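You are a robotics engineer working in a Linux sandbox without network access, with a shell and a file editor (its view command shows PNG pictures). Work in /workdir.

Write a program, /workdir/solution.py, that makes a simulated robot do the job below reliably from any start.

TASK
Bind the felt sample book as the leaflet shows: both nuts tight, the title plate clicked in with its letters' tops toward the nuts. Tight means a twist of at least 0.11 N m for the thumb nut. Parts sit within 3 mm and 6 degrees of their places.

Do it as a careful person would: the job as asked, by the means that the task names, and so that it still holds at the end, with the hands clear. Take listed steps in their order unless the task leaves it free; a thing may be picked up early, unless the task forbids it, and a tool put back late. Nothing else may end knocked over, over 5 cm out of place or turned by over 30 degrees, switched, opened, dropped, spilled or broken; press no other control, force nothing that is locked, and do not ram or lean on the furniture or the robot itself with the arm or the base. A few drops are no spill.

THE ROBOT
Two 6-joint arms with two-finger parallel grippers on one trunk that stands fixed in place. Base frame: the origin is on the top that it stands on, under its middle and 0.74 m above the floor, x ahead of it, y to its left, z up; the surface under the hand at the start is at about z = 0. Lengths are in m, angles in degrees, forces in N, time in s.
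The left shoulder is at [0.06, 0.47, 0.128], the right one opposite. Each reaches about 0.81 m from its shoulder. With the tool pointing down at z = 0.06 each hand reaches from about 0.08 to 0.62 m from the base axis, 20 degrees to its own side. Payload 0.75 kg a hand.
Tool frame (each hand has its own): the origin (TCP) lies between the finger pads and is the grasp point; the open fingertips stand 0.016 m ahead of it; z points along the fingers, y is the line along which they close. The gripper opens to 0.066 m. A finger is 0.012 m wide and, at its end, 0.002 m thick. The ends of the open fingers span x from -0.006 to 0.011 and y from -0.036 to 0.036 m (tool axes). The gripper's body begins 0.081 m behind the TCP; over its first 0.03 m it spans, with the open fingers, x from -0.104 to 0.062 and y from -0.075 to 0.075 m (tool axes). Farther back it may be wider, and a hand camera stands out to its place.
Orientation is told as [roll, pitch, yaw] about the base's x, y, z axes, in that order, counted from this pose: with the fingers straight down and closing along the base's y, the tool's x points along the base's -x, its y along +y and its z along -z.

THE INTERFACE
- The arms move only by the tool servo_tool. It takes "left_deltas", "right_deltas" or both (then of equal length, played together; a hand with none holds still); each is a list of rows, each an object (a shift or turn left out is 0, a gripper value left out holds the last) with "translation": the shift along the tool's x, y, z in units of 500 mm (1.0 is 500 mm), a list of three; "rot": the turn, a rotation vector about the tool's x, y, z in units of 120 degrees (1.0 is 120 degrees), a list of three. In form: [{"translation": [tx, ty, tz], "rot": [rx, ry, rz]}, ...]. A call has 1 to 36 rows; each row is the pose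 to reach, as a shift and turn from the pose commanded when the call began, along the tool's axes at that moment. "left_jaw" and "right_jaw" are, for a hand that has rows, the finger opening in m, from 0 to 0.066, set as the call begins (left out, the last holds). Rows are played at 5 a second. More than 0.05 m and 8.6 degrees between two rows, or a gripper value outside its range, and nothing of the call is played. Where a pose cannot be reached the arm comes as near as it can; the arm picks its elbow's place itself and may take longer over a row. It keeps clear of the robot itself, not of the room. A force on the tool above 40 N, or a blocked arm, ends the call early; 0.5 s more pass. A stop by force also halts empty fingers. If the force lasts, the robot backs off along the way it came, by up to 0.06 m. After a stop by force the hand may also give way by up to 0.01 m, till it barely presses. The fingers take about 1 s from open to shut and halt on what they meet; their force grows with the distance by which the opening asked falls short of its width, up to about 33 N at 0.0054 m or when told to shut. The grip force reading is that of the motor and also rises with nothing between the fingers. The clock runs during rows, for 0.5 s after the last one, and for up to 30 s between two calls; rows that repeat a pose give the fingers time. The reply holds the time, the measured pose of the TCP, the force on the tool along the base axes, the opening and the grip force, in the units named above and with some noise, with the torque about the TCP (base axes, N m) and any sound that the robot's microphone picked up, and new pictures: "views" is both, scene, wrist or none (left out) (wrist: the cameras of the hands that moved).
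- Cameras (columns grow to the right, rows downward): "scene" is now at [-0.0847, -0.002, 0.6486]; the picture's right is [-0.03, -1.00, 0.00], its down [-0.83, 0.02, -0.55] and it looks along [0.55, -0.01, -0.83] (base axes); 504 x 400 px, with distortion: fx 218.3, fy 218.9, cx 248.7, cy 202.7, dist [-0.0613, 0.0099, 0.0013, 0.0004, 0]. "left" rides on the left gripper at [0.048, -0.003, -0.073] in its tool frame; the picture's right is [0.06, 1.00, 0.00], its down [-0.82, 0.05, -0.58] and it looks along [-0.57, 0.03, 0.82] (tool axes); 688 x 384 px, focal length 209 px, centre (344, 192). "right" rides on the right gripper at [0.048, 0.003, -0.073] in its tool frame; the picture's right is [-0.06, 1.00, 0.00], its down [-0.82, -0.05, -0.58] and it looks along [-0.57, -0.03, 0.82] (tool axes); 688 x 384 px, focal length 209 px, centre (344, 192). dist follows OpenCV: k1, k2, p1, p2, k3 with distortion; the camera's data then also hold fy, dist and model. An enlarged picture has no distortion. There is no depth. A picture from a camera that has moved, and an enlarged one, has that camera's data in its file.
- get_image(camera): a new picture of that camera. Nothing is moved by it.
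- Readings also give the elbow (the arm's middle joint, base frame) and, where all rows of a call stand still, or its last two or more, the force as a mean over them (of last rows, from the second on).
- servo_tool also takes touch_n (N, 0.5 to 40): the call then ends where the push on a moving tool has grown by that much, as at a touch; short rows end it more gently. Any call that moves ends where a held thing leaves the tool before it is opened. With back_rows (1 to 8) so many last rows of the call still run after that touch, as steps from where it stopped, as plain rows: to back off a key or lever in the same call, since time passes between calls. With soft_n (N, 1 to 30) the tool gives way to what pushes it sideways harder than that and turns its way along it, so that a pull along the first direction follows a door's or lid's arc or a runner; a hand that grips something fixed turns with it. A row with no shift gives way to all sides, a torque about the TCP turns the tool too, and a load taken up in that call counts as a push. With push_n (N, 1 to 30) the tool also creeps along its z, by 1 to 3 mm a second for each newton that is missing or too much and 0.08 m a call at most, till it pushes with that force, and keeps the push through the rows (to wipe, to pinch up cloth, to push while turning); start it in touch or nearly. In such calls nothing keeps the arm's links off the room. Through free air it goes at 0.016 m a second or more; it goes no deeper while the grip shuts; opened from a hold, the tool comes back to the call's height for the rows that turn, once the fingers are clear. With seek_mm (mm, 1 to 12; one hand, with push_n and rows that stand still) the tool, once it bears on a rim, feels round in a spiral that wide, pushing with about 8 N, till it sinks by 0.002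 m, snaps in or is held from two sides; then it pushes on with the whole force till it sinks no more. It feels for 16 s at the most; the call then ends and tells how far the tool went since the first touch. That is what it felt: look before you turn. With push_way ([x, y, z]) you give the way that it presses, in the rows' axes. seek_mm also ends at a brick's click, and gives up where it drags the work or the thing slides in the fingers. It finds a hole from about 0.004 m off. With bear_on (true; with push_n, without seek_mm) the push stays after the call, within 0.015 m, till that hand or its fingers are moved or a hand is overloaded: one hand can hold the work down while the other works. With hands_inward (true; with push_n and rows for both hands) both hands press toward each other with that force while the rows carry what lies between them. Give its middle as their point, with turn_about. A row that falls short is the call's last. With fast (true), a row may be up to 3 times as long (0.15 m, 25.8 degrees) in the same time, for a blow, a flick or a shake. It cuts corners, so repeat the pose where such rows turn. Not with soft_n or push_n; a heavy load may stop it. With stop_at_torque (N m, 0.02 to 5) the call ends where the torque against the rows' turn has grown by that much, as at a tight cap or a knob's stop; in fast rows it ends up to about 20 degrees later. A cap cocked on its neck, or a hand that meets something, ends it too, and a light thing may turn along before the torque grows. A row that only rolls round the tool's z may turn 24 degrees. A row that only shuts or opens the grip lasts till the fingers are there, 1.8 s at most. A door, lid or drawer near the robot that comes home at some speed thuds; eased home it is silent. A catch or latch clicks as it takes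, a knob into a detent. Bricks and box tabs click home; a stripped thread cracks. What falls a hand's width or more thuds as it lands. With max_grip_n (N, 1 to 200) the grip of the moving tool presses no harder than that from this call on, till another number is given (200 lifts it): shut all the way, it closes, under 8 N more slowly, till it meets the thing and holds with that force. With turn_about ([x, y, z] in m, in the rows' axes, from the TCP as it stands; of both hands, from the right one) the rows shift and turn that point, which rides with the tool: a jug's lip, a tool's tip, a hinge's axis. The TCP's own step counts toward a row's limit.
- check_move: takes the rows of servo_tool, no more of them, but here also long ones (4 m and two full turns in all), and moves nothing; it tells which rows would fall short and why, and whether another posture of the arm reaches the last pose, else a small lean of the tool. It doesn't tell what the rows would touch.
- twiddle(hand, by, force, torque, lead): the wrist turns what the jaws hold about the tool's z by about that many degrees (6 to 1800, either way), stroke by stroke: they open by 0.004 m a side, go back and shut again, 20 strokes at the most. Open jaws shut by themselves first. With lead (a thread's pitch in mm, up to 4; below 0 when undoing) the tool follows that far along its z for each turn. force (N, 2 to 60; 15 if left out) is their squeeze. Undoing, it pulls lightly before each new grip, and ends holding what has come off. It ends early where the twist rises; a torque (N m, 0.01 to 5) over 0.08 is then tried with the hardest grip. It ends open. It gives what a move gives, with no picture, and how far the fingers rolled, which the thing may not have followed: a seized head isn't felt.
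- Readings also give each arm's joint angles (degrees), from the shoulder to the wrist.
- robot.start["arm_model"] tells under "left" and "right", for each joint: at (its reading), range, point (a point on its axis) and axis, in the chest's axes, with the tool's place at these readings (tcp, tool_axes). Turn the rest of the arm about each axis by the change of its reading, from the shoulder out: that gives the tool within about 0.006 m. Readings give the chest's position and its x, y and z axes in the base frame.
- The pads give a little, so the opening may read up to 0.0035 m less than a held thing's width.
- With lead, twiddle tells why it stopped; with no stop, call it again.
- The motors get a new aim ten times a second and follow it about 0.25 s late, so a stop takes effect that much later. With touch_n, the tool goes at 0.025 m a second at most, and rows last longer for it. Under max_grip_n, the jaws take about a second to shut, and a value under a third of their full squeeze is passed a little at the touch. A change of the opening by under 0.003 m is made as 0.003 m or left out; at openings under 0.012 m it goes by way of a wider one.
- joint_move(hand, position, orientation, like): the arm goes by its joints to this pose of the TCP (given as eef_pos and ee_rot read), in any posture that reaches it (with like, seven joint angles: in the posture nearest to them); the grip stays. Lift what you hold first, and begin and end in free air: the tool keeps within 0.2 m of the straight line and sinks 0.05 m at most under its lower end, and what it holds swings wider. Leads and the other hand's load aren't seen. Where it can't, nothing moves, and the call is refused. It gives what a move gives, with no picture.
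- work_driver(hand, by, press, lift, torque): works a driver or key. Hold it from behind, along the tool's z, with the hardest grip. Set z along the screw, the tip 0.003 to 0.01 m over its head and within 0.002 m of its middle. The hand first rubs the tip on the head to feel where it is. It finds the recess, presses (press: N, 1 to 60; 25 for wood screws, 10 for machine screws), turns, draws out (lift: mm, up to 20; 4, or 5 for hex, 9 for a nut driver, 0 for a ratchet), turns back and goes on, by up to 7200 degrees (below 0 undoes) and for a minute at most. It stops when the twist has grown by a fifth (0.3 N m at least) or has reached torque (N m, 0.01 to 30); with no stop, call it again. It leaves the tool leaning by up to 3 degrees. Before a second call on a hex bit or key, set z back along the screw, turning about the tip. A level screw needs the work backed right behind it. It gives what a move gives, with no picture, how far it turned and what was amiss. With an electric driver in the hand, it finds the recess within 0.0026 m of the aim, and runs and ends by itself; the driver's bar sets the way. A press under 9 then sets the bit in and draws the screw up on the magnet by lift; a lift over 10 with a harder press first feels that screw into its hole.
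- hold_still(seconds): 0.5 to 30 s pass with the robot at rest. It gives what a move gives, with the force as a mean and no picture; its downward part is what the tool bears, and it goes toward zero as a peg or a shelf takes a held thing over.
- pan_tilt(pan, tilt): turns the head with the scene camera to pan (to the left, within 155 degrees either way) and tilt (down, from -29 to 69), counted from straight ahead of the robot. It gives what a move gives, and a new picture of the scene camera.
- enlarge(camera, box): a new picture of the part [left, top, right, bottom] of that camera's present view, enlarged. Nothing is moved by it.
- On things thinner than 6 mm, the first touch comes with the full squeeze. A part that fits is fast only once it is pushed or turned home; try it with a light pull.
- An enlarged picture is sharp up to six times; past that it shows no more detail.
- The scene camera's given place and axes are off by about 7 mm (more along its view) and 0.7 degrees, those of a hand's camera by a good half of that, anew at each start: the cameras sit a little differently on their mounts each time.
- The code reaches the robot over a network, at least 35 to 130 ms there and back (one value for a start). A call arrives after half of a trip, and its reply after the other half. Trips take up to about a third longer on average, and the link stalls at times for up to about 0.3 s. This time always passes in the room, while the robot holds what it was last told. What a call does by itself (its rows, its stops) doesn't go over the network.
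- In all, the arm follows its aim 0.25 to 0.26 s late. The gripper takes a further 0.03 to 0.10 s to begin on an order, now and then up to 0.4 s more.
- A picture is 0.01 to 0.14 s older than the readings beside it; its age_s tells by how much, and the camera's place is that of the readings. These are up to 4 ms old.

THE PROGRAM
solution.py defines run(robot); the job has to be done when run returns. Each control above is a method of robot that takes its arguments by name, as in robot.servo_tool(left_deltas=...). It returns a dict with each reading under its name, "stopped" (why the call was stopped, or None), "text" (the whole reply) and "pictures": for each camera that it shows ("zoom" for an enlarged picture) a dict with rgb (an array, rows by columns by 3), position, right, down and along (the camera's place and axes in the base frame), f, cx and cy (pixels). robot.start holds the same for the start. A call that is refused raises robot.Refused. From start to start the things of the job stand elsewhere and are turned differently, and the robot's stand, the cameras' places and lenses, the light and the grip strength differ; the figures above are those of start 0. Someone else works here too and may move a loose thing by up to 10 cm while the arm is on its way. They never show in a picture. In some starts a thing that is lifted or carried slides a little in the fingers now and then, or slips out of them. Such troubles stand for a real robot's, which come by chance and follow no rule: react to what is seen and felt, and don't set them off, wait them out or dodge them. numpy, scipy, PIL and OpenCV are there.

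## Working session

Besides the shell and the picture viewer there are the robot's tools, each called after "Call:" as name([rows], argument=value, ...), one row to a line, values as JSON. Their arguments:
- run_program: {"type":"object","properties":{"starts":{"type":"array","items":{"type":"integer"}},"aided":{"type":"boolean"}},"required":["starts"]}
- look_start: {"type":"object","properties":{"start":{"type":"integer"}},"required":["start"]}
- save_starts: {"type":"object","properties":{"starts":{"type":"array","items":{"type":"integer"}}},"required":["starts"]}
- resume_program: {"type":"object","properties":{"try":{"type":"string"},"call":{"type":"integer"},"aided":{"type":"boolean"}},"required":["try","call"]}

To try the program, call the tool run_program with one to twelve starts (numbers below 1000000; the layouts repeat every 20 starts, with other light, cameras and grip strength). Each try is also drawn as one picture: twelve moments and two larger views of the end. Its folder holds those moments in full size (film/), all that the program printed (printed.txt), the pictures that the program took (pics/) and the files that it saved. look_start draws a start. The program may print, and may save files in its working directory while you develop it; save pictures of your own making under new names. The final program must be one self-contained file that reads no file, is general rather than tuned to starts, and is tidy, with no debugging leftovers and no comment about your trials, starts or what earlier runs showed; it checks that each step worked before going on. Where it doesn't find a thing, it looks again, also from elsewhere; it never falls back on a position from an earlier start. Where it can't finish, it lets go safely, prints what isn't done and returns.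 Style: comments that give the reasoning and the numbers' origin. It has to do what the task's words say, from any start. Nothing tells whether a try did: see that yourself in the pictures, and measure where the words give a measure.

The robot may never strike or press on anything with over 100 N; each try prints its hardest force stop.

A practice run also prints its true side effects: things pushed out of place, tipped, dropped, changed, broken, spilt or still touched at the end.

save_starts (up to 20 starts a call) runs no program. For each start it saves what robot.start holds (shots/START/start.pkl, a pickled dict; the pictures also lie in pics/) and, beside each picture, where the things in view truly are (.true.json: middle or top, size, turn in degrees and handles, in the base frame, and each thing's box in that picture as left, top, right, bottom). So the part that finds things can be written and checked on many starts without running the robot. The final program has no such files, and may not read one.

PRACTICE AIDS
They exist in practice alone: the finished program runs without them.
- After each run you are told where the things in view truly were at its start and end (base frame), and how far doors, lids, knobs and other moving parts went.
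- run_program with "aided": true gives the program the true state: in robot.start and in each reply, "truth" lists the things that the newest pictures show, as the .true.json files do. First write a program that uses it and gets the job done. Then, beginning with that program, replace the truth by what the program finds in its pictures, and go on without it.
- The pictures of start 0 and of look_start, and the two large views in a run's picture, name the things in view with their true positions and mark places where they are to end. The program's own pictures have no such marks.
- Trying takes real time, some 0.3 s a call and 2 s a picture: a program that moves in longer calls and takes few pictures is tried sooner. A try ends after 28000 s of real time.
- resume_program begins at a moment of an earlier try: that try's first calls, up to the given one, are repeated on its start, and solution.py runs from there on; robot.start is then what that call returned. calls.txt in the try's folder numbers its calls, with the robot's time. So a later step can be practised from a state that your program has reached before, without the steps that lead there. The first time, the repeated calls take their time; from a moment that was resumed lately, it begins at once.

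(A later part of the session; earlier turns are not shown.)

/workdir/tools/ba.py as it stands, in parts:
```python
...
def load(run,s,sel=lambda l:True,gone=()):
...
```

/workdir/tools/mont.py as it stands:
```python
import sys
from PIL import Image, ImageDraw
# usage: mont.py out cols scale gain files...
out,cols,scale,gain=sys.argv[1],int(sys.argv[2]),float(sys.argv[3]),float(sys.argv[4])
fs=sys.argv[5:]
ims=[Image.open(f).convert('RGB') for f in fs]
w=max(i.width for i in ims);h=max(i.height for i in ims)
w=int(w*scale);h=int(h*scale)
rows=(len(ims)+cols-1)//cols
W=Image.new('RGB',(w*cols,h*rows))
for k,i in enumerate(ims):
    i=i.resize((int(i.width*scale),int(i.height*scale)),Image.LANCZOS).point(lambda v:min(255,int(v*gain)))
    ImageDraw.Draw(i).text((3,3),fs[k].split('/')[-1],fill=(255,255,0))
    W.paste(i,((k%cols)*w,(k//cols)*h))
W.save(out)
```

```bash
cd /workdir; for r in 033_start4 033_start1 033_start10; do echo "#### $r"; sed -n '/== thumb nut/,$p' runs/$r/printed.txt | grep -v "^  look" | cut -c1-200; done
```

```text
#### 033_start4
== thumb nut
  candidate [334.25  45.75  20.  ] 7.113084
  ways [(24, 0), (17, 25), (1, 78), (0, 102), (0, 49), (0, 31)] [334.32  46.2   13.04]
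  ways [(58, 0)] [333.68  46.85  13.03]
  shut 0.0169 [   2.75   -0.66    4.64 1000.  ]
   back moved [ 0.27  0.23 -0.03 -0.02 -0.    0.15] grip [-0.64 -0.6   1.89 -0.31  2.94  0.01]
   beside [  5.67 -10.42   2.37   2.47   1.32  -0.08] [-1.2, 1.2, -1.0]
   aligned [ 0.41  0.2   1.71 -0.03  0.18 -1.04] [1.4, -2.3, -1.1]
   engaged [-1.    1.64 -3.67  0.8   0.85  0.67] [-0.3, 1.9, -0.7]
   back moved [-0.54  0.24 -0.02 -0.03 -0.02  0.18] grip [-0.39  0.11  0.59  0.23  0.05  0.  ]
   seen [-0.3   0.65 -4.14  0.6   1.08  0.52] [-0.3, 1.9, -0.7]
  lies True 0.87 [ 0.21  0.2  -0.35 -0.29  0.34 -0.  ]
CHECKPOINT 370 nut on
   dry [ 1.78 -0.27  1.07] 0.006668477081439698
   stroke nut -4.4 miss [ 0.21 -1.19 -0.43] 0.0159 [ 0.06  0.01  0.   -0.01  0.04  0.02  0.05  0.03  0.02]
   dry [ 1.81 -0.46 -1.22] -0.0014996926436013072
   dry [ 0.77  0.51 -2.27] -0.003396122872672033
   stroke nut -4.4 miss [ 0.57  0.06 -1.4 ] 0.0157 [-0.   -0.01 -0.01 -0.01  0.03 -0.01  0.04  0.02  0.04]
   stroke nut -5.0 miss [-0.48  0.73 -0.27] 0.0157 [0.04 0.02 0.03 0.03 0.03 0.02 0.04 0.07 0.01]
   stroke nut -5.6 miss [ 0.03 -0.19  1.29] 0.0157 [0.02 0.02 0.03 0.03 0.04 0.04 0.02 0.02 0.04]
   stroke nut -6.4 miss [-1.17 -0.22  1.09] 0.0157 [0.03 0.01 0.03 0.   0.01 0.03 0.03 0.01 0.06]
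   dry [-1.39 -1.1   2.71] -0.0020695537775429853
   dry [-1.22 -1.74  1.21] -0.00402387385849422
   stroke nut -6.2 miss [0.06 0.35 1.3 ] 0.0157 [-0.01  0.02  0.04  0.01 -0.    0.06 -0.    0.05 -0.01]
   stroke nut -6.7 miss [-0.11 -0.1  -0.28] 0.0157 [0.04 0.01 0.02 0.04 0.04 0.07 0.02 0.02 0.02 0.02 0.02 0.02]
   stroke nut -7.6 miss [ 0.43  0.26 -0.84] 0.0169 [0.03 0.03 0.03 0.05 0.03 0.02 0.02 0.08 0.1  0.12 0.13 0.14]
   stroke nut -8.3 miss [ 0.16  0.39 -0.88] 0.0159 [0.17 0.1  0.03 0.18 0.24]
CHECKPOINT 537 thumb nut
== thumb nut
  candidate [476.75  65.25  20.  ] 6.892882
  ways [(49, 0)] [475.53  65.26  12.98]
  shut 0.0159 [   1.88   -2.12    6.1  1000.  ]
   back moved [-0.42 -0.46 -0.02  0.05 -0.01 -0.23] grip [-0.81 -0.64  1.13 -0.39  4.36  0.05]
   beside [  6.38 -10.32   6.05   4.09   1.83   0.32] [-0.7, 1.0, -1.5]
   aligned [ 0.04  1.87  1.32  0.79  0.09 -0.97] [-0.3, -0.2, -1.1]
   engaged [ 0.81  1.59 -3.81  0.49  1.19  1.68] [-1.1, 0.7, -2.4]
   back moved [-0.3  -0.12 -0.02  0.05 -0.01  0.05] grip [ 0.29  0.09 -0.19  0.36  1.25 -0.08]
thumb nut: it is not in the fingers as it should be
  candidate [475.68  62.35  20.  ] 7.1367936
  ways [(37, 0), (15, 34), (14, 37), (13, 38)] [473.95  63.76  13.07]
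  ways [(59, 0)] [473.8   64.4   13.06]
  shut 0.0159 [   3.19   -1.87    6.01 1000.  ]
   back moved [-0.21  0.04 -0.02  0.05 -0.01  0.11] grip [-0.54 -0.54  1.06 -0.58  1.8   0.09]
   beside [  5.83 -11.09   5.42   1.83   0.32  -0.17] [-0.6, 2.2, -1.4]
   aligned [-0.28 -0.38  2.15  0.65 -0.74 -4.43] [0.7, 0.7, -0.6]
   engaged [ 1.13  0.87 -4.95  1.23 -0.21 -2.43] [0.5, -0.6, -1.1]
   back moved [-0.13 -0.28 -0.01  0.04 -0.01 -0.  ] grip [ 0.34  0.26 -0.27 -0.16 -2.73  0.04]
   seen [ 0.95  1.   -4.6  -1.3  -1.44 -2.32] [0.5, -0.6, -1.1]
  lies True 0.81 [ 0.07  0.06 -0.45 -0.09  0.09 -0.01]
CHECKPOINT 611 nut on
   dry [-1.06 -1.28 -1.36] 0.002159295533967811
   stroke nut -5.6 miss [-0.77 -0.88 -0.69] 0.0165 [-0.02  0.    0.06 -0.02  0.02  0.02 -0.02  0.03  0.02]
   stroke nut -6.0 miss [-0.48 -0.5  -1.08] 0.0158 [ 0.04  0.01  0.02 -0.01  0.02  0.    0.02  0.02 -0.02]
   dry [-0.54 -1.7  -1.59] 0.0020469356011324027
   stroke nut -6.8 miss [0.47 0.7  0.4 ] 0.0159 [ 0.04  0.01  0.06  0.04  0.04 -0.01  0.04  0.01 -0.  ]
   stroke nut -7.3 miss [-0.8  -0.21 -0.03] 0.0159 [ 0.01  0.    0.04  0.03  0.02  0.05 -0.01  0.02  0.02]
   stroke nut -7.9 miss [ 1.18 -0.38 -0.55] 0.0159 [ 0.02  0.03  0.01  0.02  0.05  0.03  0.04 -0.01  0.03]
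   stroke nut -8.7 miss [-1.03  0.42 -1.51] 0.0157 [0.04 0.02 0.06 0.02 0.05 0.03 0.02 0.04 0.02]
   stroke nut -9.2 miss [1.04 0.44 0.63] 0.0159 [ 0.    0.02  0.04  0.   -0.01  0.    0.05  0.05  0.  ]
   stroke nut -9.9 miss [-0.08  0.12  0.85] 0.0159 [ 0.03  0.06  0.07  0.01  0.04 -0.02  0.04  0.01  0.09]
   stroke nut -10.5 miss [ 0.7   0.17 -1.05] 0.0159 [0.1  0.13 0.16 0.21 0.23]
CHECKPOINT 746 thumb nut
== title plate
  ink 0.41710427 1.1659988
  shut 0.0189 [  -0.69   -2.04    3.65 1000.  ]
   back moved [-0.04  0.33 -0.02 -0.02  0.   -0.09] grip [ 1.18 -0.66 -1.22 -0.14  1.47 -0.46]
   beside [-0.5   0.92 20.48  1.31  0.26  0.63] [-0.2, -0.2, -1.0]
   aligned [-0.04  0.43  3.27 -0.06  0.25 -0.11] [0.2, 0.5, -1.4]
   engaged [ 0.21 -0.72  1.48 -0.23  0.4   0.16] [-1.5, 2.1, 0.8]
   back moved [-0.3  -0.25 -0.02 -0.02  0.01  0.24] grip [ 1.53 -0.25 -0.1  -0.01 -5.08  0.25]
   seen [-0.43  0.71  1.37 -5.41  0.47 -0.25] [-1.5, 2.1, 0.8]
  lies True 0.84 [-0.18  0.    0.57  0.02 -0.13 -0.17]
  press 6 [ 1.4   0.15 -0.36 -0.43 -0.04  0.31] [0.3, -0.9, 13.5] None
  press 10 [ 1.5   0.25 -0.66 -0.41 -0.03  0.31] [-0.4, 1.3, 15.7] None
  press 14 [ 1.49  0.79 -1.38 -0.2  -0.02  0.3 ] [-1.7, 3.4, 20.9] snap
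  lies True 0.83 [-0.2   0.    0.44  0.03 -0.16 -0.25]
CHECKPOINT 775 title plate
The book is bound.
real 1104 cpu 54
#### 033_start1
== thumb nut
  candidate [446.25 -72.75  20.  ] 7.281233
  ways [(61, 0)] [444.65 -73.15  13.09]
  shut 0.016 [   1.52    2.56    7.27 1000.  ]
   back moved [ 0.53  0.23 -0.02  0.02 -0.02  0.33] grip [-0.93  0.51  1.55  0.47  0.94  0.05]
   beside [ 3.87  9.43  4.77 -1.11  0.39 -0.16] [-0.8, -1.4, -3.2]
   aligned [ 0.33 -0.27  3.2  -0.4  -0.35 16.5 ] [-0.7, -1.9, -1.6]
   engaged [ 0.37 -0.28 -5.21 -0.9   0.19 14.22] [1.5, 3.6, -2.2]
   back moved [ 0.59 -0.62 -0.01  0.02 -0.01 -0.07] grip [-0.05  0.07 -0.47  0.11  0.34  0.01]
   seen [-0.27  0.03 -4.57 -1.29  0.3  14.35] [1.5, 3.6, -2.2]
  lies True 0.88 [-0.04  0.01  0.9  -0.08 -0.   -0.01]
CHECKPOINT 545 nut on
   dry [ 0.91 -0.79  0.2 ] -0.005306271614510856
   dry [-0.79 -0.1  -2.42] 0.0021638338092104113
   dry [-0.69 -0.15 -2.31] 0.0019413343084215254
   dry [-0.45 -0.8  -3.51] 0.0012930625378376973
   dry [-0.41 -0.3  -3.36] -2.6958692395564107e-05
   dry [-1.08 -1.01 -1.95] -0.001121458252145779
   stroke nut -5.6 miss [-0.21 -0.7   0.4 ] 0.017 [ 0.    0.02 -0.03  0.   -0.    0.05  0.02  0.02  0.05]
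   stroke nut -6.1 miss [-0.2   1.07  0.67] 0.017 [ 0.06  0.05  0.01  0.01  0.   -0.02  0.01  0.04  0.05]
   dry [-0.24  0.41  2.23] -0.0015076518083197022
   stroke nut -6.5 miss [ 0.34 -0.04  0.11] 0.0166 [ 0.06  0.04  0.01  0.02 -0.   -0.01 -0.01  0.05 -0.01]
   stroke nut -7.0 miss [-1.23  0.   -0.36] 0.0166 [ 0.01  0.03  0.04 -0.01  0.   -0.01  0.04  0.03  0.01]
   stroke nut -7.9 miss [ 0.98 -0.32 -0.05] 0.0166 [ 0.06  0.06  0.03  0.06  0.01  0.01 -0.02  0.04  0.02]
   stroke nut -8.6 miss [-1.26 -0.31  0.04] 0.0163 [0.01 0.06 0.02 0.01 0.02 0.03 0.01 0.05 0.02]
   stroke nut -9.3 miss [ 0.54 -0.73 -0.01] 0.016 [-0.01  0.1   0.07  0.05  0.04  0.02  0.02  0.02  0.04  0.02  0.05  0.02]
   stroke nut -10.3 miss [-0.84  1.26  0.85] 0.016 [0.04 0.05 0.   0.02 0.02 0.03 0.11 0.08 0.11 0.08 0.11 0.13 0.08 0.06 0.12]
   stroke nut -10.0 miss [-0.1  -0.14 -0.47] 0.016 [0.21 0.22]
CHECKPOINT 730 thumb nut
== thumb nut
  candidate [459.75  48.75  20.  ] 6.4820805
  ways [(41, 0)] [458.62  48.33  13.14]
  shut 0.0166 [   2.12   -2.43    5.83 1000.  ]
   back moved [ 0.18 -0.16 -0.   -0.    0.01 -0.09] grip [-0.3   0.01  0.76  0.01  1.43 -0.02]
   beside [  3.83 -10.44   6.17   1.25   0.79  -0.21] [-1.5, 2.8, -2.8]
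   aligned [-0.33  0.15  1.95  0.22  0.24  0.31] [4.3, -4.1, -0.6]
   engaged [ 0.67  0.09 -1.86  0.6  -0.12 -0.7 ] [-2.3, 3.9, -1.5]
   back moved [ 0.07 -0.07  0.   -0.01  0.01  0.04] grip [-0.07 -0.1   0.2   0.16  0.11 -0.05]
   beside [  5.61 -12.57  10.06  -0.21  -0.06  -0.04] [1.0, -1.5, 0.6]
   aligned [ 0.32 -0.11  3.69  0.23 -0.27 -0.59] [2.7, -5.0, -0.8]
   engaged [-0.78  1.25 -0.93  0.55  0.68  1.61] [-0.6, 2.4, -1.8]
   back moved [ 0.11 -0.1   0.   -0.02  0.01 -0.04] grip [ 0.03 -0.   -0.02  0.14  0.23 -0.03]
   beside [  5.04 -11.4    9.96   0.04   0.05   0.21] [-0.5, -0.2, -1.5]
   aligned [-0.3   0.21  3.59 -0.34  0.72  3.45] [-0.5, -0.9, -0.3]
   engaged [ 0.83 -0.04 -1.51  0.1   0.51  2.65] [-0.4, 1.3, -0.8]
   back moved [-0.11  0.06  0.   -0.02  0.01  0.09] grip [-0.18 -0.06  0.28 -0.07 -0.44  0.01]
   beside [  5.84 -14.41   9.84  -0.81  -0.47  -0.4 ] [2.6, -4.7, 0.2]
   aligned [-0.34 -0.11  3.29  0.22 -0.26 -0.95] [-1.2, 2.2, -2.6]
   engaged [ 0.57  0.09 -1.43  0.81 -0.46 -2.29] [-1.5, 3.3, -1.3]
   back moved [-0.02 -0.13  0.01 -0.01  0.01 -0.04] grip [-0.25  0.03  0.32  0.23 -0.89 -0.04]
   beside [  5.68 -12.47  10.03  -1.24  -0.32   0.  ] [1.1, -2.5, -0.4]
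   aligned [-0.01 -0.12  3.08  0.64 -0.86 -3.71] [-1.2, -0.7, -1.4]
   engaged [ 0.2  -0.08 -3.12  1.22 -0.68 -3.81] [-2.0, 3.4, -1.3]
   back moved [-0.39 -0.5   0.   -0.01  0.01  0.28] grip [ 0.59 -0.13 -0.01  0.21  0.18 -0.06]
   seen [-0.52  0.5  -2.89  1.23 -0.39 -4.03] [-2.0, 3.4, -1.3]
  lies True 0.82 [-0.06  0.01 -0.29  0.06 -0.13  0.03]
CHECKPOINT 793 nut on
   dry [-0.42 -1.16 -0.12] 0.014883355030791426
   stroke nut -3.4 miss [-0.88  0.03 -1.63] 0.0157 [ 0.03  0.03  0.03  0.05 -0.    0.    0.04 -0.    0.03]
   stroke nut -3.7 miss [ 0.22  0.5  -1.6 ] 0.0157 [ 0.05  0.02  0.05  0.03  0.01  0.03 -0.04  0.05  0.03]
   dry [ 0.06  1.44 -1.63] -0.0066853118083299605
   stroke nut -4.5 miss [-0.45  0.12 -1.44] 0.0157 [ 0.04  0.04  0.05  0.04 -0.   -0.03  0.02 -0.    0.01]
   stroke nut -5.3 miss [ 0.09  0.76 -0.76] 0.0157 [ 0.01  0.02 -0.    0.01 -0.01  0.01  0.03  0.03  0.01]
   stroke nut -5.8 miss [ 0.4  -0.14  0.02] 0.0157 [ 0.03 -0.01  0.04  0.02  0.01  0.04 -0.   -0.    0.01]
   stroke nut -6.4 miss [0.03 0.74 0.19] 0.0157 [ 0.02  0.01 -0.    0.03  0.02 -0.05  0.03 -0.    0.02]
   stroke nut -7.2 miss [-0.27  0.47  0.69] 0.0157 [ 0.05 -0.01 -0.   -0.    0.01  0.04  0.01  0.02  0.05]
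   dry [-0.84 -0.97  1.65] -0.006621769330236725
   dry [-0.22 -1.59  1.43] -0.006622744493684512
   stroke nut -8.2 miss [ 0.61 -0.35  0.16] 0.016 [ 0.02  0.05 -0.03 -0.02  0.01  0.02  0.02  0.03  0.05]
   stroke nut -8.3 miss [ 0.61  0.71 -1.27] 0.016 [0.13 0.09 0.1  0.14 0.11 0.27 0.26]
CHECKPOINT 947 thumb nut
== title plate
  ink 0.42683804 1.2147045
  shut 0.0189 [  -1.09    1.92    6.09 1000.  ]
   back moved [ 0.08 -0.18 -0.01  0.01 -0.   -0.07] grip [-0.51  0.94 -0.49  0.37  0.64  0.6 ]
   beside [-1.14 -2.14 19.23 -0.85  0.02 -0.32] [-1.1, -1.7, -2.5]
   aligned [-0.24 -0.03  3.03 -0.08  0.17  0.3 ] [1.1, 1.3, -0.8]
   engaged [ 1.63 -0.39  0.13 -0.24  0.32 -0.08] [-0.6, -1.2, -0.7]
   back moved [ 0.74  0.6  -0.03  0.03 -0.    0.3 ] grip [ 0.54 -0.42 -2.24 -0.45  1.   -0.36]
   seen [ 1.15 -2.46  2.45 -1.3   0.71  0.16] [-0.6, -1.2, -0.7]
   back moved [ 0.29 -0.07 -0.02  0.    0.    0.05] grip [-0.51  0.62  2.03  0.11 -1.18  0.29]
   beside [ 1.04  0.46 23.7   1.68 -0.42 -0.33] [-2.1, -2.2, -1.0]
   aligned [ 0.25  0.04  3.45 -0.06  0.21  0.15] [0.0, 2.0, -2.5]
   engaged [-0.15  0.01  0.59 -0.21  0.51  0.09] [2.2, 2.6, -0.3]
   back moved [-0.55 -0.04 -0.01  0.01  0.01 -0.15] grip [-0.13  0.07  0.28  0.01 -0.99  0.15]
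   seen [ 0.08 -0.51  0.55  0.75  0.65  0.12] [2.2, 2.6, -0.3]
  lies False 0.88 [-0.08  0.03  0.09  0.   -0.02  0.17]
  press 6 [-0.44  0.61  0.15  0.79 -0.56  0.02] [0.4, 1.5, 13.7] None
  press 10 [-0.41  0.59 -1.06  0.8  -0.67  0.09] [2.6, 6.4, 19.1] snap
  lies True 0.82 [ 0.1  -0.31  0.99  0.02  0.   -0.11]
CHECKPOINT 995 title plate
The book is bound.
real 1302 cpu 66
#### 033_start10
== thumb nut
  candidate [399.75  98.75  20.  ] 6.6648774
  ways [(44, 0)] [397.96  98.24  13.11]
  shut 0.0168 [   1.64   -1.72    5.14 1000.  ]
   back moved [ 0.41  0.06 -0.04 -0.03 -0.01  0.09] grip [-0.1  -0.05  1.34  0.2   3.01 -0.01]
   beside [  6.2  -10.57   4.48   2.56   1.85  -0.19] [1.8, -1.6, -0.4]
   aligned [-0.05 -0.34  2.22  0.23 -0.04 -2.04] [2.4, -4.2, -0.4]
   engaged [-0.65  1.03 -3.18  0.69  0.42  0.74] [2.2, -2.5, 0.3]
   back moved [-0.23  0.89 -0.03 -0.05 -0.01  0.12] grip [-0.15  0.02  0.09  0.13  0.13 -0.01]
   seen [-0.2  -0.55 -3.52  0.89  0.52  0.64] [2.2, -2.5, 0.3]
  lies True 0.83 [-0.11 -0.12  0.41  0.29 -0.01  0.02]
CHECKPOINT 605 nut on
   dry [0.1  0.75 0.91] -0.005084448498449533
   stroke nut -5.2 miss [ 1.35 -0.42  0.42] 0.016 [-0.02  0.02  0.01  0.    0.01 -0.02  0.02  0.03  0.04]
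thumb nut: it is not on its post
  candidate [336.52  59.58  20.  ] 6.9298615
  ways [(23, 144), (18, 147), (11, 46), (10, 139), (8, 39), (4, 97), (4, 94), (4, 51)] [323.12  68.25  60.66]
  ways [(15, 144), (13, 147), (11, 46), (5, 140), (4, 97), (4, 94), (4, 51), (3, 50)] [324.36  67.    61.79]
  ways [(11, 142), (11, 46), (5, 147), (4, 97), (4, 94), (4, 51), (3, 50), (3, 139)] [325.88  70.53  62.41]
  ways [(-2, 142), (-11, 46), (-11, 95), (-12, 97), (-14, 51), (-15, 131), (-15, 142), (-17, 50)] [325.04  71.24  62.2 ]
  candidate [512.02  -4.92  20.  ] 4.516784
  ways [(14, 35), (12, 46), (12, 137), (11, 32), (9, 142), (7, 48), (5, 39), (1, 131)] [528.29 -13.59   5.55]
  ways [(23, 44), (23, 136), (22, 142), (21, 33), (20, 32), (17, 39), (7, 102), (7, 47)] [522.69 -17.17  13.31]
  ways [(38, 144), (30, 35), (29, 38), (18, 32)] [521.52 -14.69  17.88]
  ways [(34, 144), (31, 34), (30, 37)] [520.15 -12.51  17.45]
thumb nut: no grip reaches it
  candidate [517.9  -17.76  20.  ] 4.7758636
  ways [(27, 143), (26, 39), (25, 141), (22, 36), (18, 35), (16, 138), (14, 47), (13, 44)] [517.77 -15.86  22.18]
  ways [(45, 142), (39, 141), (37, 38), (35, 39), (26, 39), (24, 35)] [516.23 -17.48  21.74]
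  ways [(38, 37), (37, 37), (30, 37), (27, 142), (24, 141)] [529.63 -13.8    6.57]
  ways [(45, 38), (35, 38), (32, 39)] [527.42 -12.43   5.32]
thumb nut: no grip reaches it
  candidate [519.17 -17.68  20.  ] 4.703766
  ways [(21, 34), (19, 141), (19, 142), (18, 39), (18, 36), (16, 43), (15, 128), (14, 133)] [528.79 -12.47   6.03]
  ways [(47, 143), (36, 143), (33, 33), (33, 38), (29, 38)] [516.76 -17.06  21.36]
  ways [(39, 37), (38, 34), (31, 142), (22, 143)] [529.86 -13.57   6.44]
  ways [(49, 38), (48, 36), (28, 145)] [527.61 -11.39   5.2 ]
thumb nut: no grip reaches it
  candidate [519.36 -16.64  20.  ] 4.9350824
  ways [(21, 38), (18, 39), (18, 144), (13, 49), (12, 143), (11, 179), (11, 130), (9, 36)] [529.49 -12.56   6.06]
  ways [(39, 143), (31, 39), (29, 38), (24, 40), (23, 142)] [515.9  -17.99  22.47]
  ways [(37, 36), (36, 37), (35, 145), (16, 144)] [529.77 -14.66   6.2 ]
  ways [(44, 145), (39, 37), (38, 37)] [520.56 -12.53  17.1 ]
thumb nut: no grip reaches it
Not finished: the thumb nut could not be put in place.
real 736 cpu 80
```

```bash
cd /workdir; ls shots; ls shots/10 shots/10/pics; python - <<'E'
import json,glob
for s in range(20):
    f=glob.glob(f'shots/{s}/pics/*scene.true.json')[0]
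    j=json.load(open(f))
    th=j if isinstance(j,list) else j.get('things',j)
    if s==10: print(json.dumps(th)[:1500])
    b=[t for t in th if 'back' in t['name']][0]
    print(s,[ (t['name'],t.get('middle') or t.get('top'),t.get('size'),t.get('turn')) for t in th if 'nut' in t['name']], b.get('middle'))
E
```

```text
0
1
10
11
12
13
14
15
16
17
18
19
2
3
4
5
6
7
8
9
shots/10:
pics
start.pkl

shots/10/pics:
000_left.json
000_left.png
000_left.true.json
000_right.json
000_right.png
000_right.true.json
000_scene.json
000_scene.png
000_scene.true.json
0 [('thumb nut', None, [0.018, 0.018, 0.013], None), ('thumb nut', None, [0.018, 0.018, 0.013], None)] None
1 [('thumb nut', None, [0.018, 0.018, 0.013], None), ('thumb nut', None, [0.018, 0.018, 0.013], None)] None
2 [('thumb nut', None, [0.018, 0.018, 0.013], None), ('thumb nut', None, [0.018, 0.018, 0.013], None)] None
3 [('thumb nut', None, [0.018, 0.018, 0.013], None), ('thumb nut', None, [0.018, 0.018, 0.013], None)] None
4 [('thumb nut', None, [0.018, 0.018, 0.013], None), ('thumb nut', None, [0.018, 0.018, 0.013], None)] None
5 [('thumb nut', None, [0.018, 0.018, 0.013], None), ('thumb nut', None, [0.018, 0.018, 0.013], None)] None
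6 [('thumb nut', None, [0.018, 0.018, 0.013], None), ('thumb nut', None, [0.018, 0.018, 0.013], None)] None
7 [('thumb nut', None, [0.018, 0.018, 0.013], None), ('thumb nut', None, [0.018, 0.018, 0.013], None)] None
8 [('thumb nut', None, [0.018, 0.018, 0.013], None), ('thumb nut', None, [0.018, 0.018, 0.013], None)] None
9 [('thumb nut', None, [0.018, 0.018, 0.013], None), ('thumb nut', None, [0.018, 0.018, 0.013], None)] None
[{"name": "green sample leaf", "centre": [0.275, 0.214, 0.022], "size": [0.133, 0.052, 0.005], "yaw": -90.0, "tilt": 0, "foot_top_z": [0.02, 0.025], "box": [152, 187, 194, 205]}, {"name": "spacer strip", "centre": [0.275, 0.375, 0.022], "size": [0.114, 0.016, 0.003], "yaw": -90.0, "tilt": 0, "foot_top_z": [0.02, 0.023], "box": [106, 196, 141, 203]}, {"name": "blue sample leaf", "centre": [0.455, -0.136, 0.022], "size": [0.133, 0.052, 0.005], "yaw": -90.0, "tilt": 0, "foot_top_z": [0.02, 0.025], "box": [254, 139, 290, 153]}, {"name": "spacer strip", "centre": [0.365, 0.375, 0.022], "size": [0.114, 0.016, 0.003], "yaw": -90.0, "tilt": 0, "foot_top_z": [0.02, 0.023], "box": [111, 173, 145, 180]}, {"name": "red sample leaf", "centre": [0.455, 0.214, 0.022], "size": [0.133, 0.052, 0.005], "yaw": -90.0, "tilt": 0, "foot_top_z": [0.02, 0.025], "box": [157, 146, 195, 160]}, {"name": "spacer strip", "centre": [0.455, 0.375, 0.022], "size": [0.114, 0.016, 0.003], "yaw": -90.0, "tilt": 0, "foot_top_z": [0.02, 0.023], "box": [117, 153, 149, 159]}, {"name": "yellow sample leaf", "centre": [0.275, -0.136, 0.022], "size": [0.133, 0.052, 0.005], "yaw": -90.0, "tilt": 0, "foot_top_z": [0.02, 0.025], "box": [259, 180, 300, 196]}, {"name": "spacer strip", "centre": [0.275, -0.295, 0.022], "size": [0.114, 0.016, 0.003], "yaw": -90.0, "tilt": 0, "foot_top_z": [0.02, 0.023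], "box": [309, 181, 344, 187]}, {"name": "pink sample leaf", "centre": [0.365, 0.214, 0.022], "size": [0.133, 0.052, 0.005], "
10 [('thumb nut', None, [0.018, 0.018, 0.013], None), ('thumb nut', None, [0.018, 0.018, 0.013], None)] None
11 [('thumb nut', None, [0.018, 0.018, 0.013], None), ('thumb nut', None, [0.018, 0.018, 0.013], None)] None
12 [('thumb nut', None, [0.018, 0.018, 0.013], None), ('thumb nut', None, [0.018, 0.018, 0.013], None)] None
13 [('thumb nut', None, [0.018, 0.018, 0.013], None), ('thumb nut', None, [0.018, 0.018, 0.013], None)] None
14 [('thumb nut', None, [0.018, 0.018, 0.013], None), ('thumb nut', None, [0.018, 0.018, 0.013], None)] None
15 [('thumb nut', None, [0.018, 0.018, 0.013], None), ('thumb nut', None, [0.018, 0.018, 0.013], None)] None
16 [('thumb nut', None, [0.018, 0.018, 0.013], None), ('thumb nut', None, [0.018, 0.018, 0.013], None)] None
17 [('thumb nut', None, [0.018, 0.018, 0.013], None), ('thumb nut', None, [0.018, 0.018, 0.013], None)] None
18 [('thumb nut', None, [0.018, 0.018, 0.013], None), ('thumb nut', None, [0.018, 0.018, 0.013], None)] None
19 [('thumb nut', None, [0.018, 0.018, 0.013], None), ('thumb nut', None, [0.018, 0.018, 0.013], None)] None
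```

```bash
cd /workdir; ls runs/033_start10 | head -30; ls runs/033_start10/pics | tail -30; ls runs/033_start10/film
```

```text
calls.txt
film
film.png
log.pkl
look000.jpg
look001.jpg
look002.jpg
look003.jpg
look004.jpg
look005.jpg
look006.jpg
look007.jpg
look008.jpg
look009.jpg
look010.jpg
look011.jpg
look012.jpg
look013.jpg
look014.jpg
look015.jpg
look016.jpg
look017.jpg
look018.jpg
look019.jpg
look020.jpg
look021.jpg
look022.jpg
look023.jpg
look024.jpg
look025.jpg
708_right.json
708_right.png
710_zoom.json
710_zoom.png
713_zoom.json
713_zoom.png
715_zoom.json
715_zoom.png
717_zoom.json
717_zoom.png
720_right.json
720_right.png
722_zoom.json
722_zoom.png
724_zoom.json
724_zoom.png
726_zoom.json
726_zoom.png
728_zoom.json
728_zoom.png
731_right.json
731_right.png
733_zoom.json
733_zoom.png
736_zoom.json
736_zoom.png
738_zoom.json
738_zoom.png
740_zoom.json
740_zoom.png
00_0s.png
01_37s.png
02_76s.png
03_113s.png
04_159s.png
05_220s.png
06_337s.png
07_466s.png
08_608s.png
09_712s.png
10_838s.png
11_958s.png
```

```bash
cd /workdir; python - <<'E'
import json,glob
import numpy as np
for s in range(20):
    f=glob.glob(f'shots/{s}/pics/*scene.true.json')[0]
    th=json.load(open(f))
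    b=[t for t in th if 'back' in t['name']][0]
    o=np.array(b['centre'])+[0.06,0,0]
    print(s,o[:2].round(3),[ (((np.array(t['centre'])-[o[0],o[1],0])*1000).round().tolist(),t['tilt'],t['yaw'],t['foot_top_z']) for t in th if 'nut' in t['name']])
print([ (t['name'],t['centre'],t['size']) for t in th][10:])
E
python tools/mont.py pics/m.png 2 1 1.7 runs/033_start10/pics/731_right.png runs/033_start10/pics/733_zoom.png runs/033_start10/pics/736_zoom.png runs/033_start10/pics/738_zoom.png runs/033_start10/pics/740_zoom.png runs/033_start10/pics/715_zoom.png
```

```text
Traceback (most recent call last):
  File "<stdin>", line 6, in <module>
TypeError: string indices must be integers, not 'str'
```

View /workdir/pics/m.png

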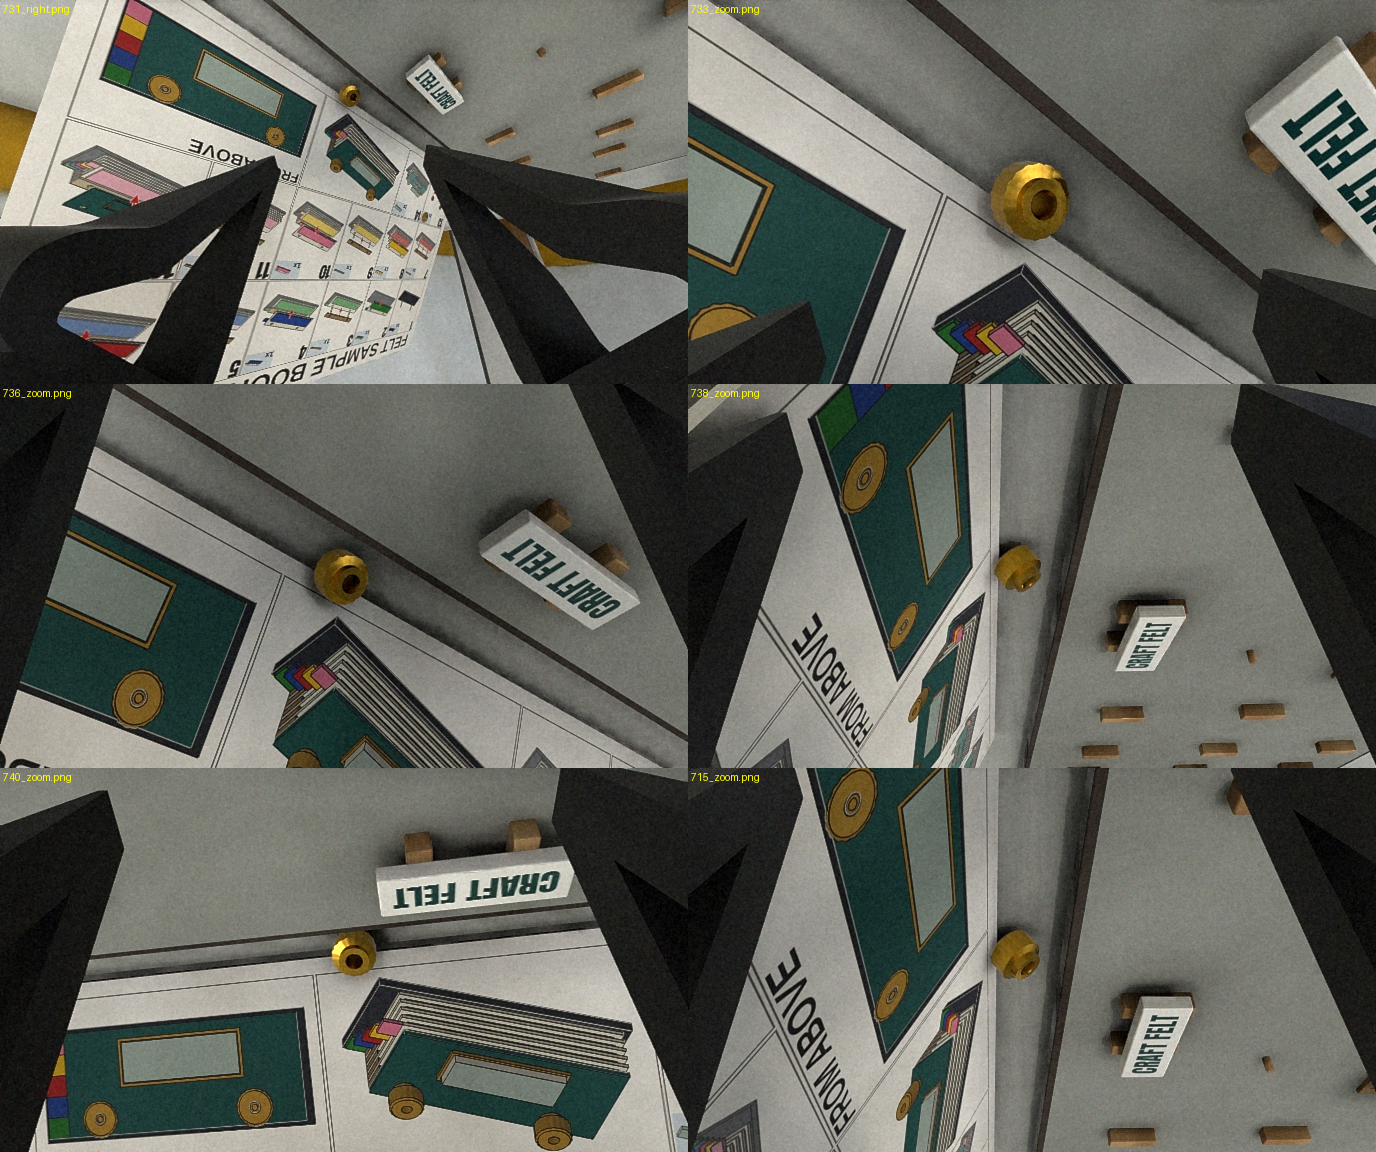

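```bash
cd /workdir; python - <<'E'
import json,glob
import numpy as np
for s in range(20):
    f=glob.glob(f'shots/{s}/pics/*scene.true.json')[0]
    th=json.load(open(f))['things']
    b=[t for t in th if 'back' in t['name']][0]
    o=np.array(b['centre'])+[0.06,0,0]
    print(s,o[:2].round(3),[ (((np.array(t['centre'])-[o[0],o[1],0])*1000).round().tolist(),t['tilt'],t['yaw'],t['foot_top_z']) for t in th if 'nut' in t['name']])
print([ (t['name'],t['centre'],t['size']) for t in th][10:])
E
```

```text
0 [ 0.365 -0.01 ] [([65.0, 69.0, 19.0], 0, 75.0, [0.012, 0.025]), ([23.0, 30.0, 19.0], 0, -176.0, [0.012, 0.025])]
1 [ 0.365 -0.01 ] [([105.0, 60.0, 19.0], 0, 125.0, [0.012, 0.025]), ([91.0, -61.0, 19.0], 0, 67.0, [0.012, 0.025])]
2 [ 0.365 -0.01 ] [([23.0, -79.0, 19.0], 0, 163.0, [0.012, 0.025]), ([30.0, -3.0, 19.0], 0, 69.0, [0.012, 0.025])]
3 [ 0.365 -0.01 ] [([125.0, 61.0, 19.0], 0, 110.0, [0.012, 0.025]), ([12.0, -20.0, 19.0], 0, -80.0, [0.012, 0.025])]
4 [0.365 0.04 ] [([138.0, 29.0, 19.0], 0, 41.0, [0.012, 0.025]), ([-4.0, 10.0, 19.0], 0, 50.0, [0.012, 0.025])]
5 [ 0.365 -0.01 ] [([18.0, 16.0, 19.0], 0, 89.0, [0.012, 0.025]), ([100.0, -71.0, 19.0], 0, 46.0, [0.012, 0.025])]
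6 [ 0.365 -0.06 ] [([58.0, 31.0, 19.0], 0, -172.0, [0.012, 0.025]), ([22.0, -85.0, 19.0], 0, 150.0, [0.012, 0.025])]
7 [ 0.365 -0.01 ] [([84.0, 70.0, 19.0], 0, -132.0, [0.012, 0.025]), ([35.0, 82.0, 19.0], 0, -149.0, [0.012, 0.025])]
8 [ 0.365 -0.01 ] [([120.0, 78.0, 19.0], 0, 78.0, [0.012, 0.025]), ([65.0, -62.0, 19.0], 0, -56.0, [0.012, 0.025])]
9 [ 0.365 -0.01 ] [([135.0, -24.0, 19.0], 0, 167.0, [0.012, 0.025]), ([67.0, -79.0, 19.0], 0, -44.0, [0.012, 0.025])]
10 [0.365 0.04 ] [([159.0, -44.0, 11.0], 144, 2.0, [0.0, 0.021]), ([32.0, 66.0, 19.0], 0, 5.0, [0.012, 0.025])]
11 [0.365 0.04 ] [([21.0, -71.0, 19.0], 0, 52.0, [0.012, 0.025]), ([110.0, -84.0, 19.0], 0, -7.0, [0.012, 0.025])]
12 [ 0.365 -0.01 ] [([112.0, -69.0, 19.0], 0, 68.0, [0.012, 0.025]), ([72.0, 57.0, 19.0], 0, 71.0, [0.012, 0.025])]
13 [ 0.365 -0.01 ] [([113.0, 68.0, 19.0], 0, -97.0, [0.012, 0.025]), ([-4.0, -21.0, 19.0], 0, -80.0, [0.012, 0.025])]
14 [ 0.365 -0.06 ] [([41.0, -80.0, 19.0], 0, -26.0, [0.012, 0.025]), ([83.0, 55.0, 19.0], 0, -163.0, [0.012, 0.025])]
15 [0.315 0.04 ] [([46.0, 82.0, 19.0], 0, -5.0, [0.012, 0.025]), ([-7.0, -45.0, 19.0], 0, 48.0, [0.012, 0.025])]
16 [ 0.365 -0.01 ] [([2.0, -61.0, 19.0], 0, -84.0, [0.012, 0.025]), ([63.0, 56.0, 19.0], 0, 131.0, [0.012, 0.025])]
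17 [ 0.365 -0.06 ] [([67.0, -81.0, 19.0], 0, 155.0, [0.012, 0.025]), ([57.0, -2.0, 19.0], 0, 122.0, [0.012, 0.025])]
18 [0.365 0.04 ] [([18.0, 64.0, 19.0], 0, 139.0, [0.012, 0.025]), ([56.0, 13.0, 19.0], 0, 126.0, [0.012, 0.025])]
19 [ 0.365 -0.01 ] [([4.0, -3.0, 19.0], 0, -135.0, [0.012, 0.025]), ([128.0, 54.0, 19.0], 0, -7.0, [0.012, 0.025])]
[('front cover', [0.365, -0.181, 0.023], [0.122, 0.052, 0.005]), ('thumb nut', [0.369, -0.013, 0.019], [0.018, 0.018, 0.013]), ('thumb nut', [0.493, 0.044, 0.019], [0.018, 0.018, 0.013]), ('title plate', [0.465, -0.01, 0.023], [0.06, 0.02, 0.006]), ('back cover', [0.305, -0.01, 0.033], [0.138, 0.056, 0.042]), ('sample book kit board', [0.365, -0.01, 0.01], [0.83, 0.28, 0.02])]
```

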